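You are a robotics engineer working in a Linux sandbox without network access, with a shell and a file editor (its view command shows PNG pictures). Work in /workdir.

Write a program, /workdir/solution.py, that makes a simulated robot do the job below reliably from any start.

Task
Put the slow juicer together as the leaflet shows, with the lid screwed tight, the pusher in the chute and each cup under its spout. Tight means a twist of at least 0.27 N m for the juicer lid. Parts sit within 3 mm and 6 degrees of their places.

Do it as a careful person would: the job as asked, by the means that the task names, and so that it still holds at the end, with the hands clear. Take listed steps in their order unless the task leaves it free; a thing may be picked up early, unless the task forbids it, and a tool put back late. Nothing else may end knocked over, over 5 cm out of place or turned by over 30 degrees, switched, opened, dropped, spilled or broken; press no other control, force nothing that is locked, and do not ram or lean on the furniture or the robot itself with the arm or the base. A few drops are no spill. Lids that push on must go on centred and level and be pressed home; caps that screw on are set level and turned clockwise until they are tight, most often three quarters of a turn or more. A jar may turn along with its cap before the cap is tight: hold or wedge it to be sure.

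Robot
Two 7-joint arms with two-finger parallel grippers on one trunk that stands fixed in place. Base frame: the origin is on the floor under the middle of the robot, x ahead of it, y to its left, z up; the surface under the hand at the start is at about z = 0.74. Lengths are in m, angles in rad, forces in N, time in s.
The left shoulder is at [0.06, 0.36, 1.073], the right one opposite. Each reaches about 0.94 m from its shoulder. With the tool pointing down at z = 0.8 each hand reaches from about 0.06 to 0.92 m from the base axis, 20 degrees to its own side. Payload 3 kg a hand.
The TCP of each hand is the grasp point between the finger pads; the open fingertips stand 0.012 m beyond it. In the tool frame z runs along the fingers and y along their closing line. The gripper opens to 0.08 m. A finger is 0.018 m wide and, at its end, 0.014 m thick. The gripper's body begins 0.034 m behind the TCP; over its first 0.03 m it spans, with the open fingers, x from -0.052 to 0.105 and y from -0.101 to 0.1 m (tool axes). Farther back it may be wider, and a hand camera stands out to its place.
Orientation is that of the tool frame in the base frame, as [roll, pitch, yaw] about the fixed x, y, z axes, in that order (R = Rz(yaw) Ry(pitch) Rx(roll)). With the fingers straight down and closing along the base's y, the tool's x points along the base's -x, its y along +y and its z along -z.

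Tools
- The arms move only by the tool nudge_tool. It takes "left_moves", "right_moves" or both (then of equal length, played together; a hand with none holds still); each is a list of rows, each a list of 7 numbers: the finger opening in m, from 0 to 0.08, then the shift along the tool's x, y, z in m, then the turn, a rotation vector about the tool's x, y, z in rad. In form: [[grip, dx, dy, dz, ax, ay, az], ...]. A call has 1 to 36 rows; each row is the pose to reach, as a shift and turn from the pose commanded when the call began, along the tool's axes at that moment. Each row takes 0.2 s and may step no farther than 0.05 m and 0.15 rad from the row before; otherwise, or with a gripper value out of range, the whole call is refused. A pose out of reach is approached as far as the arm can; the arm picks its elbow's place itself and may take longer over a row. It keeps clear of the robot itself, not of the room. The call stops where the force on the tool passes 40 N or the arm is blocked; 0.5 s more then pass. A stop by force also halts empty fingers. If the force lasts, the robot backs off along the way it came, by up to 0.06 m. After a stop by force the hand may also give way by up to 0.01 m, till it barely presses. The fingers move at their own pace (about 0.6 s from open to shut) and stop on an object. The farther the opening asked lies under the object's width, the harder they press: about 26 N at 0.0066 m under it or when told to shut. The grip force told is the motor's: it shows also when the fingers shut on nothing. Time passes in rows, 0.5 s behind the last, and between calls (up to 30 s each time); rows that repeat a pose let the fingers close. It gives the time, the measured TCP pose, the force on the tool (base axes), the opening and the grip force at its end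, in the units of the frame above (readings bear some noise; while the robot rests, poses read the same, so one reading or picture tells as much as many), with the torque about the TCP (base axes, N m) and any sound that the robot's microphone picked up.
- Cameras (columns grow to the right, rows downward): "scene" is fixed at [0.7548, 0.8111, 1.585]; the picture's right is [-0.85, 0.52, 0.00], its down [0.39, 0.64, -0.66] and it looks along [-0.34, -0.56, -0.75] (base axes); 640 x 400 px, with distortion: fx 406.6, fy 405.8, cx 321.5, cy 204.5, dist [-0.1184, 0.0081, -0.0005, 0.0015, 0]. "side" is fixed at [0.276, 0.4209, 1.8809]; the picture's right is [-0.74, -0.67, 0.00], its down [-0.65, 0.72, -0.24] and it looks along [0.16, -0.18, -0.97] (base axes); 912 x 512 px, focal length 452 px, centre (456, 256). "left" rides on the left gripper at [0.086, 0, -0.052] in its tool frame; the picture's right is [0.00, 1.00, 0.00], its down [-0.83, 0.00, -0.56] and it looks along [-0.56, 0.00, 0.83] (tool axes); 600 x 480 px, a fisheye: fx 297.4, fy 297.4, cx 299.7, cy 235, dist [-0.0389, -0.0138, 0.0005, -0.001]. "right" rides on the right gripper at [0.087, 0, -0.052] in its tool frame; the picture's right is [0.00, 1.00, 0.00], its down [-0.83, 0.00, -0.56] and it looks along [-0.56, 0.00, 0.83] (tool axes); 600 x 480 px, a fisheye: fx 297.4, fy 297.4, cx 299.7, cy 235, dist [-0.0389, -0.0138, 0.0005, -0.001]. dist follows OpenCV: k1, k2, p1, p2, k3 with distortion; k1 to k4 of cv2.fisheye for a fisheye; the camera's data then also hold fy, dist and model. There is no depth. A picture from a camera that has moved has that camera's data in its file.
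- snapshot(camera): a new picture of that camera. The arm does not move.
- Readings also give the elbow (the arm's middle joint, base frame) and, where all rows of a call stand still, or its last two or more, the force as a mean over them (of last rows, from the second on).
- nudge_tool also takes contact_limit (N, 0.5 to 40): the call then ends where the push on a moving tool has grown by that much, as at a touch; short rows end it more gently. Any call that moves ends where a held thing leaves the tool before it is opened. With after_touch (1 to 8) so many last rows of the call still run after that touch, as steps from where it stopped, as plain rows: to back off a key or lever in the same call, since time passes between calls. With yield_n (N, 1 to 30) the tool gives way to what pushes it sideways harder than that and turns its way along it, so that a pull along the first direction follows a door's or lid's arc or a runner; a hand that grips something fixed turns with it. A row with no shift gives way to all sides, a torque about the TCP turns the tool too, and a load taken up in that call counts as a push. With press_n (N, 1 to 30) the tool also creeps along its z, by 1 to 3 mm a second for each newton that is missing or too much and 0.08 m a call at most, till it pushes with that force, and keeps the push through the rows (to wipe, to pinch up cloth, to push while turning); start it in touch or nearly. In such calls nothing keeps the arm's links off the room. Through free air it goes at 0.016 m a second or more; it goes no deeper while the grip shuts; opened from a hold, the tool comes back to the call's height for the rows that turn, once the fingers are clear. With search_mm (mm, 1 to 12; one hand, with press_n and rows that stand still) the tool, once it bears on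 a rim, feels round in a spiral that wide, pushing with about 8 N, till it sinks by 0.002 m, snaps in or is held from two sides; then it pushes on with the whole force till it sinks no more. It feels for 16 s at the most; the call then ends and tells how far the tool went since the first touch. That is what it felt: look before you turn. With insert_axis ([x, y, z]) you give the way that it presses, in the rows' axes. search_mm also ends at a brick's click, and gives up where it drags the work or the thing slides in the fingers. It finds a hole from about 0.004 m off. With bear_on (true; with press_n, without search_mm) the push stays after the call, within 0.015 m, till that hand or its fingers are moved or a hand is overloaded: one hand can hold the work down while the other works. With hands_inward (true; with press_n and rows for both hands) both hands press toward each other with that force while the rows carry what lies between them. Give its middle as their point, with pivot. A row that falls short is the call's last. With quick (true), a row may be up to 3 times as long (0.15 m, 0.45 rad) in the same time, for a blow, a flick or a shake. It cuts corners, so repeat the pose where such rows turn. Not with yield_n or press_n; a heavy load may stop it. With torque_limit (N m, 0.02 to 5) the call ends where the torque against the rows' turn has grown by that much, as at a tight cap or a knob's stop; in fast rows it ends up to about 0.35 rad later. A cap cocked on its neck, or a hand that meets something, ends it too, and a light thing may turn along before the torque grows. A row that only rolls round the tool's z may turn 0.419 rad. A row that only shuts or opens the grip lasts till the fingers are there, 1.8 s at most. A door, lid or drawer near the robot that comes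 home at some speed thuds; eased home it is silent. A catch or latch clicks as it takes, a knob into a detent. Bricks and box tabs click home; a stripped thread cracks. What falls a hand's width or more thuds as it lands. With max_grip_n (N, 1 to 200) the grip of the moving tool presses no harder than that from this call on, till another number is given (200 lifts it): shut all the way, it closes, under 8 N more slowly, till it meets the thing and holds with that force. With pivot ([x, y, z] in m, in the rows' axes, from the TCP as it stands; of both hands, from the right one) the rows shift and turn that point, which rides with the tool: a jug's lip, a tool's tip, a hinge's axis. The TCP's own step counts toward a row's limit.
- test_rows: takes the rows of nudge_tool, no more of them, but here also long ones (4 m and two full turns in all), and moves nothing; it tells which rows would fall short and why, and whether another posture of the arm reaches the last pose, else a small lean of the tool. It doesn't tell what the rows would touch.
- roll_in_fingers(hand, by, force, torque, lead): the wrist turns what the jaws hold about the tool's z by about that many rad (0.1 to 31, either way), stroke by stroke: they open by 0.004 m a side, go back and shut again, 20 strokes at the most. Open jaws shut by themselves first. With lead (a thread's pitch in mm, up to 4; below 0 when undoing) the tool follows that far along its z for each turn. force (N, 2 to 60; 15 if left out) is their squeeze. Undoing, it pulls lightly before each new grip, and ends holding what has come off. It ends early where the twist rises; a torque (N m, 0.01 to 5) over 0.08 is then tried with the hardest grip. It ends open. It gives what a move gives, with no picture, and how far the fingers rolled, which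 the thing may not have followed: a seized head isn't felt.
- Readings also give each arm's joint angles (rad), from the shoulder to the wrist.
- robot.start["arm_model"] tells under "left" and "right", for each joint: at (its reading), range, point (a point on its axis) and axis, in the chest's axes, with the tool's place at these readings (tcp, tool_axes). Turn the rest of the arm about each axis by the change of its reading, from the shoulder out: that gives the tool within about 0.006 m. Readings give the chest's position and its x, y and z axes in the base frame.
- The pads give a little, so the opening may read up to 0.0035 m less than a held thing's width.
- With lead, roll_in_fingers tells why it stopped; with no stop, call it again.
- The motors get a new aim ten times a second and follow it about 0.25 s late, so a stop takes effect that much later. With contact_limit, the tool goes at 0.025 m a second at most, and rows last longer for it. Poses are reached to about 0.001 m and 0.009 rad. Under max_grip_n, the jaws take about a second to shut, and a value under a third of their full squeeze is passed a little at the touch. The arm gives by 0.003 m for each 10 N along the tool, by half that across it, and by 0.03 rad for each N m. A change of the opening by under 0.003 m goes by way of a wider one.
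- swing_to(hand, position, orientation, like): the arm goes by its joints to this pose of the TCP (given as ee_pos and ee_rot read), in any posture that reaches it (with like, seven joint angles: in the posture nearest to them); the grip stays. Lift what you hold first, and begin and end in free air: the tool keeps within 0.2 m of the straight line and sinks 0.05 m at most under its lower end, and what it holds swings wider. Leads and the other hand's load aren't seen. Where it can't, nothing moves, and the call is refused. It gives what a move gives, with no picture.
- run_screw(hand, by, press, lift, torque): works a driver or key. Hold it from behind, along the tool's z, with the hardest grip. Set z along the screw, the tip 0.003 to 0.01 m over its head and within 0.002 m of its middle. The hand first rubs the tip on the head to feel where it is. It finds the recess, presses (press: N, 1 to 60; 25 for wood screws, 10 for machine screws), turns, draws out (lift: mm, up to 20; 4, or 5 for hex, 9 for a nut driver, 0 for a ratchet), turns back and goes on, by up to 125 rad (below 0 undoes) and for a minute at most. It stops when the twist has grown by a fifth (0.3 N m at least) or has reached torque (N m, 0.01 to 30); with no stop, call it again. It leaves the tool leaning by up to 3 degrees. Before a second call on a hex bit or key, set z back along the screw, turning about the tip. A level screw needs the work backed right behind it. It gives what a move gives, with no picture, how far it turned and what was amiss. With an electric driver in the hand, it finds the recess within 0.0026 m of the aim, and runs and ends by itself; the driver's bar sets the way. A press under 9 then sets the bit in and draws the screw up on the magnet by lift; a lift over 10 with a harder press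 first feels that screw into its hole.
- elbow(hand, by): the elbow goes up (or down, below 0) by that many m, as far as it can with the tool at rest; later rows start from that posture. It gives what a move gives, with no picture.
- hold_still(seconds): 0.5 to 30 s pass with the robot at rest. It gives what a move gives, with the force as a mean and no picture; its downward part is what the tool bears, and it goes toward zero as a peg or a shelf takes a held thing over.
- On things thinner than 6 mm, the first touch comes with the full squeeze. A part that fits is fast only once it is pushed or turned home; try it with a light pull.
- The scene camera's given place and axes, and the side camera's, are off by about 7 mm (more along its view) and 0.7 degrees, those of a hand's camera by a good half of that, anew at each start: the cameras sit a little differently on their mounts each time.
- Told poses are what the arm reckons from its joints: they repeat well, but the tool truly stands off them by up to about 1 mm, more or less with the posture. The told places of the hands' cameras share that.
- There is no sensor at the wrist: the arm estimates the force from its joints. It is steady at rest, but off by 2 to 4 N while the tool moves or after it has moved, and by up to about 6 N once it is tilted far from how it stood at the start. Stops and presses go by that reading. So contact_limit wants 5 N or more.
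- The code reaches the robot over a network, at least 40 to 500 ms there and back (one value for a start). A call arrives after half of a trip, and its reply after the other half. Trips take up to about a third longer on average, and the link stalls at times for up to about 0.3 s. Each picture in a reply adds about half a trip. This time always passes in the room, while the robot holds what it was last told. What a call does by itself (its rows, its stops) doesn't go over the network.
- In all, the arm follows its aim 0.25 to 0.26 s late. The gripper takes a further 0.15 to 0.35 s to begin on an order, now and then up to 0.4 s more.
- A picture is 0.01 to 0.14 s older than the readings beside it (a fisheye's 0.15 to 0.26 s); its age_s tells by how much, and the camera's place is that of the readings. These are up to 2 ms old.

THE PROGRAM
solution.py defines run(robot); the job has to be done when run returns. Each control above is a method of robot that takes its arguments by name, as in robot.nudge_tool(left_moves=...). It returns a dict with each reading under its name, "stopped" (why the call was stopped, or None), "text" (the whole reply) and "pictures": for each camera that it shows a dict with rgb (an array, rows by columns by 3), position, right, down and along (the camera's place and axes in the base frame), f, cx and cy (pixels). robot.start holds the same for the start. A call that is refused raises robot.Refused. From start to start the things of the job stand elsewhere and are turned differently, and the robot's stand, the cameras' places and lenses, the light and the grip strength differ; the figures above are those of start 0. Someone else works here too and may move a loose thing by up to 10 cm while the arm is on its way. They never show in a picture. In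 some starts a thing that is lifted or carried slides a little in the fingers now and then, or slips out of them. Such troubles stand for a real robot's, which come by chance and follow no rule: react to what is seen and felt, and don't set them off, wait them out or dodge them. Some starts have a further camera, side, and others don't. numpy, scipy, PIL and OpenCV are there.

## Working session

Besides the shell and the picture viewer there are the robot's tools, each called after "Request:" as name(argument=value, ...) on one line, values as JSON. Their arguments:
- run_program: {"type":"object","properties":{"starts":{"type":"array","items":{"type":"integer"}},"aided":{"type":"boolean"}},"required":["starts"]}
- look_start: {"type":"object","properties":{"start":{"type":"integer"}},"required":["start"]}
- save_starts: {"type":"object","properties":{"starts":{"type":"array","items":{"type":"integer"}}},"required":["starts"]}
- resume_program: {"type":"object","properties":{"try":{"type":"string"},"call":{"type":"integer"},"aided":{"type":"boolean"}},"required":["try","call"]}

Start 0 reads:
clock: 0.0
left_ee_pos: [0.5055, 0.3925, 1.1628]
left_ee_rot: [3.141, 0.0, -3.142]
left_ft_force: [0.0, 0.0, 0.0]
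left_ft_torque: [0.0, 0.0, 0.0]
left_gripper_width: 0.08
left_finger_force: 0.1
left_joint angles: [-0.012, -0.358, -0.052, 2.21, -0.019, 1.288, -0.056]
left_elbow: [0.0271, 0.3641, 1.3979]
right_ee_pos: [0.5584, -0.057, 1.1223]
right_ee_rot: [3.141, 0.0, -3.142]
right_ft_force: [0.0, 0.0, 0.0]
right_ft_torque: [0.0, 0.0, 0.0]
right_gripper_width: 0.08
right_finger_force: 0.1
right_joint angles: [0.476, 0.075, 0.072, 1.841, -0.007, 1.225, 0.55]
right_elbow: [0.151, -0.306, 1.3822]
chest position: [0.0001, -0.0, 1.0731]
chest axes: [[1.0, 0.0004, 0.0], [-0.0004, 1.0, 0.0], [0.0, 0.0, 1.0]]
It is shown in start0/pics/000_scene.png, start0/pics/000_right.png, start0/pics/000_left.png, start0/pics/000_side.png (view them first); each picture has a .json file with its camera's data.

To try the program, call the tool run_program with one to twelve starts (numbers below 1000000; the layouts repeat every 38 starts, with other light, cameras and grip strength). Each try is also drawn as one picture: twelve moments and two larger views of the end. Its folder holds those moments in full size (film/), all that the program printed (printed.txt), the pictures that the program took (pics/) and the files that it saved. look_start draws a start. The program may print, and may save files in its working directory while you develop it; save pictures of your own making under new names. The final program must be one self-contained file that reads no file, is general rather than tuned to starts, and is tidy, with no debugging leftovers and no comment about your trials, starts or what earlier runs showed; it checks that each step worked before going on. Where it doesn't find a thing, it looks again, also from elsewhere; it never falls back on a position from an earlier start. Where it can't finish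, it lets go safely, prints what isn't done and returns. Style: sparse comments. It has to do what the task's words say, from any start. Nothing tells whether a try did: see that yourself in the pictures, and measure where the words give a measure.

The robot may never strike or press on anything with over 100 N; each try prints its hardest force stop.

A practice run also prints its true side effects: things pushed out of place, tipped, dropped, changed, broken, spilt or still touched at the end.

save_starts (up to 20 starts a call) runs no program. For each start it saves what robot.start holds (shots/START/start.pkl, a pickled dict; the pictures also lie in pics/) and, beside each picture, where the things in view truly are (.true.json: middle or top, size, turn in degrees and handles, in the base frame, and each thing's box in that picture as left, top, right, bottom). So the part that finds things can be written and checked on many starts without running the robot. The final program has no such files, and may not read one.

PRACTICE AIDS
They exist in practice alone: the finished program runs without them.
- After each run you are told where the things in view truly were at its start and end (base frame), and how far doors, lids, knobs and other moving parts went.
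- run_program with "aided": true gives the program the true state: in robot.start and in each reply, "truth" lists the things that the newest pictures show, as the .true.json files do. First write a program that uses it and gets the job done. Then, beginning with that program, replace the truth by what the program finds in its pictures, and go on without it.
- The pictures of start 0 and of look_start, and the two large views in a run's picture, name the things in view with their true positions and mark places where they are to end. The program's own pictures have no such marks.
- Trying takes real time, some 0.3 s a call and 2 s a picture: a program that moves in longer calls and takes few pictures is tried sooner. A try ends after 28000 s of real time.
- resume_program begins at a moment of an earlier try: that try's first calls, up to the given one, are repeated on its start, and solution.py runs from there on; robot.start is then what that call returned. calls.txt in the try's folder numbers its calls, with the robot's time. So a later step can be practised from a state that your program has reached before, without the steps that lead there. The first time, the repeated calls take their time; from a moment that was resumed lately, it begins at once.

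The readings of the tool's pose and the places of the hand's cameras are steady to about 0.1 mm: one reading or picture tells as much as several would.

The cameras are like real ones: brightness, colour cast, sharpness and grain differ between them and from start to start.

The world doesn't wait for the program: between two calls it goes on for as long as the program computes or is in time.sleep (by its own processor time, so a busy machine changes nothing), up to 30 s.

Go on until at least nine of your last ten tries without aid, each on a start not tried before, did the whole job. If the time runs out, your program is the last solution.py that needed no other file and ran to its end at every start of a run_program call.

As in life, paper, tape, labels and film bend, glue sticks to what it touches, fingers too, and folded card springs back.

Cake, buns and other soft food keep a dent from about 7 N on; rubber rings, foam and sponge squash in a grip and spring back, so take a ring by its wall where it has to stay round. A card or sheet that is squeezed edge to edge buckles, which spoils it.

```bash
cd /workdir; ls -laR . | head -60; cat start0/pics/*.json | head -150
```

```text
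.:
total 16
drwxr-xr-x  4 agent agent 4096 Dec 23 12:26 .
drwxr-xr-x 22 root  root  4096 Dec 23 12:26 ..
drwxr-xr-x  2 agent agent 4096 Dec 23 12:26 pics
drwxr-xr-x  3 agent agent 4096 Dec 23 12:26 start0

./pics:
total 8
drwxr-xr-x 2 agent agent 4096 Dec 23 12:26 .
drwxr-xr-x 4 agent agent 4096 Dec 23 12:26 ..

./start0:
total 12
drwxr-xr-x 3 agent agent 4096 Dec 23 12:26 .
drwxr-xr-x 4 agent agent 4096 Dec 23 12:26 ..
drwxr-xr-x 2 agent agent 4096 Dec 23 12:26 pics

./start0/pics:
total 1868
drwxr-xr-x 2 agent agent   4096 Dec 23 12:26 .
drwxr-xr-x 3 agent agent   4096 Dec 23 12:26 ..
-rw-r--r-- 1 agent agent    270 Jan  1  1970 000_left.json
-rw-r--r-- 1 agent agent 391018 Jan  1  1970 000_left.png
-rw-r--r-- 1 agent agent    273 Jan  1  1970 000_right.json
-rw-r--r-- 1 agent agent 410976 Jan  1  1970 000_right.png
-rw-r--r-- 1 agent agent    276 Jan  1  1970 000_scene.json
-rw-r--r-- 1 agent agent 380624 Jan  1  1970 000_scene.png
-rw-r--r-- 1 agent agent    197 Jan  1  1970 000_side.json
-rw-r--r-- 1 agent agent 697354 Jan  1  1970 000_side.png
{"position": [0.418, 0.3922, 1.2149], "right": [0.0001, 1.0, -0.0], "down": [0.8274, -0.0001, 0.5617], "along": [0.5617, -0.0001, -0.8274], "f": 297.4, "cx": 299.7, "cy": 235.0, "fy": 297.4, "dist": [-0.0389, -0.0138, 0.0005, -0.001], "model": "fisheye", "age_s": 0.222}{"position": [0.4706, -0.0566, 1.1741], "right": [0.0005, 1.0, 0.0004], "down": [0.8268, -0.0006, 0.5624], "along": [0.5624, 0.0001, -0.8268], "f": 297.4, "cx": 299.7, "cy": 235.0, "fy": 297.4, "dist": [-0.0389, -0.0138, 0.0005, -0.001], "model": "fisheye", "age_s": 0.154}{"position": [0.7548, 0.8111, 1.585], "right": [-0.8533, 0.5214, 0.0], "down": [0.3916, 0.6409, -0.6602], "along": [-0.3442, -0.5634, -0.7511], "f": 406.6, "cx": 321.5, "cy": 204.5, "fy": 405.8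, "dist": [-0.1184, 0.0081, -0.0005, 0.0015, 0], "model": "radial", "age_s": 0.086}{"position": [0.276, 0.4209, 1.8809], "right": [-0.7431, -0.6692, 0.0], "down": [-0.6502, 0.722, -0.2366], "along": [0.1583, -0.1758, -0.9716], "f": 452.4, "cx": 456.0, "cy": 256.0, "age_s": 0.086}
```

View /workdir/start0/pics/000_scene.png

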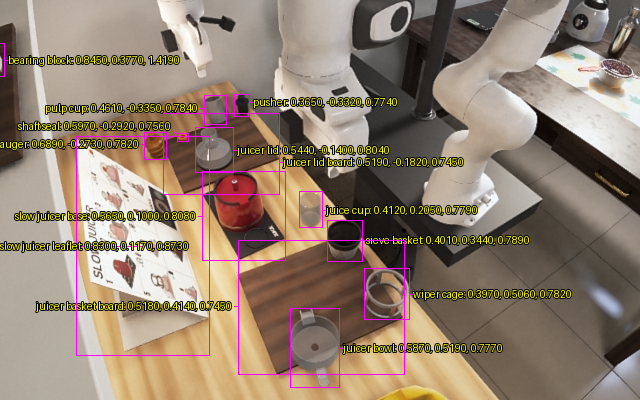

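View /workdir/start0/pics/000_right.png

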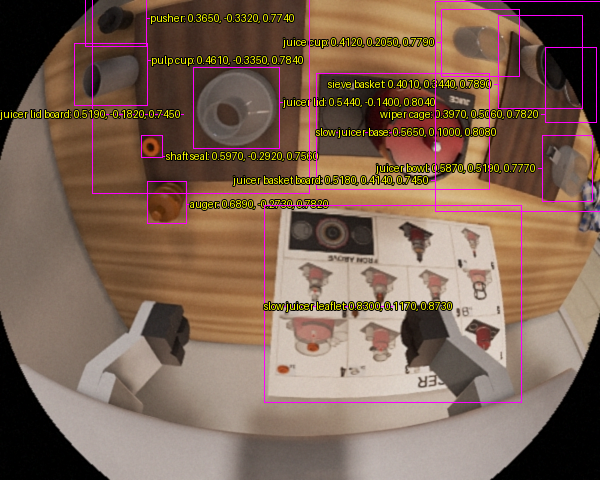

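View /workdir/start0/pics/000_left.png

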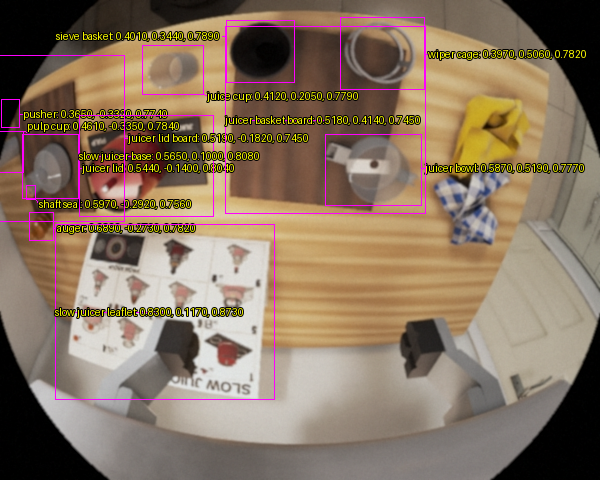

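View /workdir/start0/pics/000_side.png

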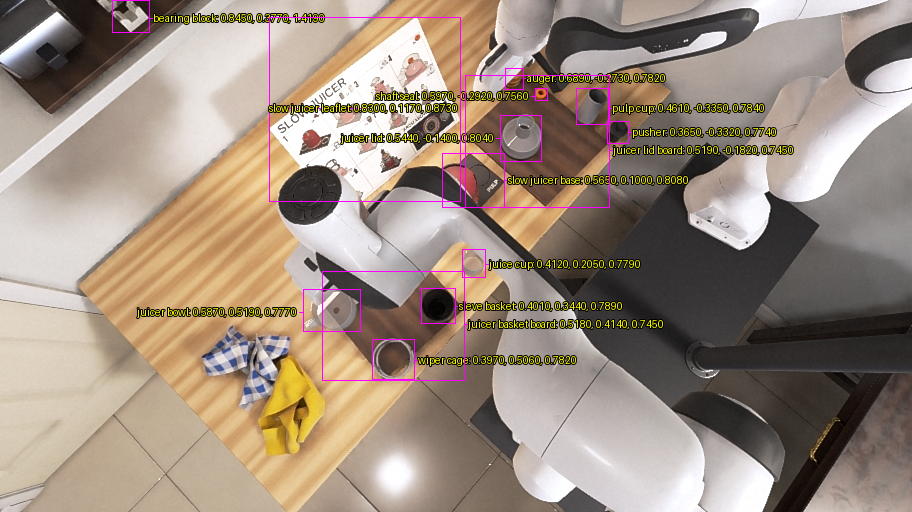

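Request:
save_starts(starts=[0,1,2,3,4,5,6,7,8,9,10,11,12,13,14,15,16,17,18,19])

```text
shots/0: start.pkl, pics/000_scene.true.json, pics/000_right.true.json, pics/000_left.true.json, pics/000_side.true.json
shots/1: start.pkl, pics/000_scene.true.json, pics/000_right.true.json, pics/000_left.true.json, pics/000_side.true.json
shots/2: start.pkl, pics/000_scene.true.json, pics/000_right.true.json, pics/000_left.true.json, pics/000_side.true.json
shots/3: start.pkl, pics/000_scene.true.json, pics/000_right.true.json, pics/000_left.true.json, pics/000_side.true.json
shots/4: start.pkl, pics/000_scene.true.json, pics/000_right.true.json, pics/000_left.true.json, pics/000_side.true.json
shots/5: start.pkl, pics/000_scene.true.json, pics/000_right.true.json, pics/000_left.true.json, pics/000_side.true.json
shots/6: start.pkl, pics/000_scene.true.json, pics/000_right.true.json, pics/000_left.true.json, pics/000_side.true.json
shots/7: start.pkl, pics/000_scene.true.json, pics/000_right.true.json, pics/000_left.true.json, pics/000_side.true.json
shots/8: start.pkl, pics/000_scene.true.json, pics/000_right.true.json, pics/000_left.true.json, pics/000_side.true.json
shots/9: start.pkl, pics/000_scene.true.json, pics/000_right.true.json, pics/000_left.true.json, pics/000_side.true.json
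shots/10: start.pkl, pics/000_scene.true.json, pics/000_right.true.json, pics/000_left.true.json, pics/000_side.true.json
shots/11: start.pkl, pics/000_scene.true.json, pics/000_right.true.json, pics/000_left.true.json, pics/000_side.true.json
shots/12: start.pkl, pics/000_scene.true.json, pics/000_right.true.json, pics/000_left.true.json, pics/000_side.true.json
shots/13: start.pkl, pics/000_scene.true.json, pics/000_right.true.json, pics/000_left.true.json, pics/000_side.true.json
shots/14: start.pkl, pics/000_scene.true.json, pics/000_right.true.json, pics/000_left.true.json, pics/000_side.true.json
shots/15: start.pkl, pics/000_scene.true.json, pics/000_right.true.json, pics/000_left.true.json, pics/000_side.true.json
shots/16: start.pkl, pics/000_scene.true.json, pics/000_right.true.json, pics/000_left.true.json, pics/000_side.true.json
shots/17: start.pkl, pics/000_scene.true.json, pics/000_right.true.json, pics/000_left.true.json, pics/000_side.true.json
shots/18: start.pkl, pics/000_scene.true.json, pics/000_right.true.json, pics/000_left.true.json, pics/000_side.true.json
shots/19: start.pkl, pics/000_scene.true.json, pics/000_right.true.json, pics/000_left.true.json, pics/000_side.true.json
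```

```bash
cd /workdir; nproc; free -g; python3 -c "
import sys,numpy,scipy,cv2,PIL;print(sys.version,numpy.__version__,scipy.__version__,cv2.__version__,PIL.__version__)"; pip list 2>/dev/null | head -50
```

```text
2
               total        used        free      shared  buff/cache   available
Mem:               3           0           3           0           0           3
Swap:              0           0           0
3.13.15 (main, Aug  5 2026, 12:25:43) [GCC 15.3.0] 2.3.5 1.16.1 4.12.0 12.3.0
```

```bash
cd /workdir; ls -R shots/0 shots/1; cat shots/0/pics/000_side.true.json; python3 -c "
import pickle
s=pickle.load(open('shots/0/start.pkl','rb'))
for k,v in s.items():
    if k=='pictures':
        for c,p in v.items(): print(c,{a:(b.shape if hasattr(b,'shape') else b) for a,b in p.items()})
    else: print(k,':',v)
"
```

```text
shots/0:
pics
start.pkl

shots/0/pics:
000_left.json
000_left.png
000_left.true.json
000_right.json
000_right.png
000_right.true.json
000_scene.json
000_scene.png
000_scene.true.json
000_side.json
000_side.png
000_side.true.json

shots/1:
pics
start.pkl

shots/1/pics:
000_left.json
000_left.png
000_left.true.json
000_right.json
000_right.png
000_right.true.json
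000_scene.json
000_scene.png
000_scene.true.json
000_side.json
000_side.png
000_side.true.json
{"time_s": 0.0, "things": [{"name": "juice cup", "centre": [0.412, 0.205, 0.779], "size": [0.056, 0.055, 0.078], "yaw": 163.0, "tilt": 0, "foot_top_z": [0.74, 0.818], "box": [462, 249, 485, 277]}, {"name": "pulp cup", "centre": [0.461, -0.335, 0.784], "size": [0.056, 0.055, 0.078], "yaw": 4.0, "tilt": 16, "foot_top_z": [0.738, 0.83], "box": [576, 88, 608, 124]}, {"name": "juicer bowl", "centre": [0.587, 0.519, 0.777], "size": [0.168, 0.1, 0.052], "yaw": -108.0, "tilt": 0, "foot_top_z": [0.751, 0.803], "box": [303, 289, 360, 331]}, {"name": "shaft seal", "centre": [0.597, -0.292, 0.756], "size": [0.032, 0.032, 0.01], "yaw": -62.0, "tilt": 0, "foot_top_z": [0.751, 0.761], "box": [535, 88, 547, 100]}, {"name": "wiper cage", "centre": [0.397, 0.506, 0.782], "size": [0.092, 0.092, 0.062], "yaw": -108.0, "tilt": 0, "foot_top_z": [0.751, 0.813], "box": [372, 339, 414, 379]}, {"name": "sieve basket", "centre": [0.401, 0.344, 0.789], "size": [0.081, 0.081, 0.076], "yaw": -49.0, "tilt": 0, "foot_top_z": [0.751, 0.827], "box": [421, 288, 455, 323]}, {"name": "auger", "centre": [0.689, -0.273, 0.782], "size": [0.06, 0.06, 0.084], "yaw": -69.0, "tilt": 0, "foot_top_z": [0.74, 0.824], "box": [505, 68, 523, 89]}, {"name": "pusher", "centre": [0.365, -0.332, 0.774], "size": [0.048, 0.048, 0.068], "yaw": -109.0, "tilt": 0, "foot_top_z": [0.74, 0.808], "box": [607, 121, 628, 143]}, {"name": "juicer lid", "centre": [0.544, -0.14, 0.804], "size": [0.109, 0.109, 0.106], "yaw": 81.0, "tilt": 0, "foot_top_z": [0.751, 0.857], "box": [500, 115, 541, 161]}, {"name": "slow juicer base", "centre": [0.565, 0.1, 0.808], "size": [0.256, 0.128, 0.137], "yaw": -90.0, "tilt": 0, "foot_top_z": [0.74, 0.877], "box":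 [442, 153, 504, 207]}, {"name": "juicer lid board", "centre": [0.519, -0.182, 0.745], "size": [0.26, 0.3, 0.011], "yaw": -93.0, "tilt": 0, "foot_top_z": [0.74, 0.751], "box": [465, 75, 609, 207]}, {"name": "juicer basket board", "centre": [0.518, 0.414, 0.745], "size": [0.26, 0.3, 0.011], "yaw": -97.0, "tilt": 0, "foot_top_z": [0.74, 0.751], "box": [322, 271, 464, 380]}, {"name": "bearing block", "centre": [0.845, 0.377, 1.419], "size": [0.028, 0.018, 0.017], "yaw": -90.0, "tilt": 0, "foot_top_z": [1.411, 1.428], "box": [112, 0, 149, 32]}, {"name": "slow juicer leaflet", "centre": [0.83, 0.117, 0.873], "size": [0.42, 0.193, 0.265], "yaw": -95.0, "tilt": 0, "foot_top_z": [0.74, 1.005], "box": [269, 17, 460, 201]}]}stopped : None
text : clock: 0.0
left_ee_pos: [0.5055, 0.3925, 1.1628]
left_ee_rot: [3.141, 0.0, -3.142]
left_ft_force: [0.0, 0.0, 0.0]
left_ft_torque: [0.0, 0.0, 0.0]
left_gripper_width: 0.08
left_finger_force: 0.1
left_joint angles: [-0.012, -0.358, -0.052, 2.21, -0.019, 1.288, -0.056]
left_elbow: [0.0271, 0.3641, 1.3979]
right_ee_pos: [0.5584, -0.057, 1.1223]
right_ee_rot: [3.141, 0.0, -3.142]
right_ft_force: [0.0, 0.0, 0.0]
right_ft_torque: [0.0, 0.0, 0.0]
right_gripper_width: 0.08
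right_finger_force: 0.1
right_joint angles: [0.476, 0.075, 0.072, 1.841, -0.007, 1.225, 0.55]
right_elbow: [0.151, -0.306, 1.3822]
chest position: [0.0001, -0.0, 1.0731]
chest axes: [[1.0, 0.0004, 0.0], [-0.0004, 1.0, 0.0], [0.0, 0.0, 1.0]]
clock : 0.0
left_ee_pos : [0.5055, 0.3925, 1.1628]
left_ee_rot : [3.141, 0.0, -3.142]
left_ft_force : [0.0, 0.0, 0.0]
left_ft_torque : [0.0, 0.0, 0.0]
left_gripper_width : 0.08
left_finger_force : 0.1
left_joint angles : [-0.012, -0.358, -0.052, 2.21, -0.019, 1.288, -0.056]
left_elbow : [0.0271, 0.3641, 1.3979]
right_ee_pos : [0.5584, -0.057, 1.1223]
right_ee_rot : [3.141, 0.0, -3.142]
right_ft_force : [0.0, 0.0, 0.0]
right_ft_torque : [0.0, 0.0, 0.0]
right_gripper_width : 0.08
right_finger_force : 0.1
right_joint angles : [0.476, 0.075, 0.072, 1.841, -0.007, 1.225, 0.55]
right_elbow : [0.151, -0.306, 1.3822]
chest position : [0.0001, -0.0, 1.0731]
chest axes : [[1.0, 0.0004, 0.0], [-0.0004, 1.0, 0.0], [0.0, 0.0, 1.0]]
scene {'position': (3,), 'right': (3,), 'down': (3,), 'along': (3,), 'f': 406.6, 'cx': 321.5, 'cy': 204.5, 'fy': 405.8, 'dist': (5,), 'model': 'radial', 'age_s': 0.086, 'rgb': (400, 640, 3)}
right {'position': (3,), 'right': (3,), 'down': (3,), 'along': (3,), 'f': 297.4, 'cx': 299.7, 'cy': 235.0, 'fy': 297.4, 'dist': (4,), 'model': 'fisheye', 'age_s': 0.154, 'rgb': (480, 600, 3)}
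left {'position': (3,), 'right': (3,), 'down': (3,), 'along': (3,), 'f': 297.4, 'cx': 299.7, 'cy': 235.0, 'fy': 297.4, 'dist': (4,), 'model': 'fisheye', 'age_s': 0.222, 'rgb': (480, 600, 3)}
side {'position': (3,), 'right': (3,), 'down': (3,), 'along': (3,), 'f': 452.4, 'cx': 456.0, 'cy': 256.0, 'age_s': 0.086, 'rgb': (512, 912, 3)}
arm_model : {'left': {'at': [-0.01204, -0.35709, -0.05288, 2.21028, -0.01868, 1.2884, -0.05603], 'range': [[-2.86234, 2.86234], [-1.72788, 1.72788], [-2.86234, 2.86234], [0.10472, 3.03687], [-2.86234, 2.86234], [-0.57596, 3.12414], [-3.64774, 2.07694]], 'point': [[0.06, 0.36, 0.0], [0.06, 0.36, 0.0], [-0.0504, 0.3587, 0.2961], [0.0267, 0.364, 0.3249], [0.4178, 0.3875, 0.2969], [0.4178, 0.3875, 0.2969], [0.5056, 0.3924, 0.1899]], 'axis': [[0.0, 0.0, -1.0], [-0.012, 0.9999, 0.0], [0.3495, 0.0042, -0.9369], [-0.0614, 0.9979, -0.0185], [-0.9588, -0.0538, 0.279], [-0.0562, 0.9984, -0.0006], [0.0004, 0.0006, 1.0]], 'slides': [False, False, False, False, False, False, False], 'tcp': [0.5055, 0.3923, 0.0899], 'tool_axes': [[-1.0, -0.0003, 0.0004], [-0.0003, 1.0, -0.0006], [-0.0004, -0.0006, -1.0]]}, 'right': {'at': [0.47717, 0.07522, 0.07121, 1.84167, -0.00611, 1.2247, 0.5503], 'range': [[-2.86234, 2.86234], [-1.72788, 1.72788], [-2.86234, 2.86234], [0.10472, 3.03687], [-2.86234, 2.86234], [-0.57596, 3.12414], [-3.64774, 2.07694]], 'point': [[0.06, -0.36, 0.0], [0.06, -0.36, 0.0], [0.0811, -0.3491, 0.3151], [0.1513, -0.3062, 0.3089], [0.4833, -0.1031, 0.2563], [0.4833, -0.1031, 0.2563], [0.5584, -0.0571, 0.1493]], 'axis': [[0.0, 0.0, 1.0], [-0.4593, 0.8883, 0.0], [0.0668, 0.0345, 0.9972], [-0.5211, 0.8535, 0.0053], [0.8019, 0.4918, -0.3391], [-0.5229, 0.8524, -0.0004], [0.0003, -0.0003, -1.0]], 'slides': [False, False, False, False, False, False, False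], 'tcp': [0.5584, -0.0571, 0.0493], 'tool_axes': [[-1.0, 0.0001, -0.0003], [0.0001, 1.0, -0.0003], [0.0003, -0.0003, -1.0]]}}
```

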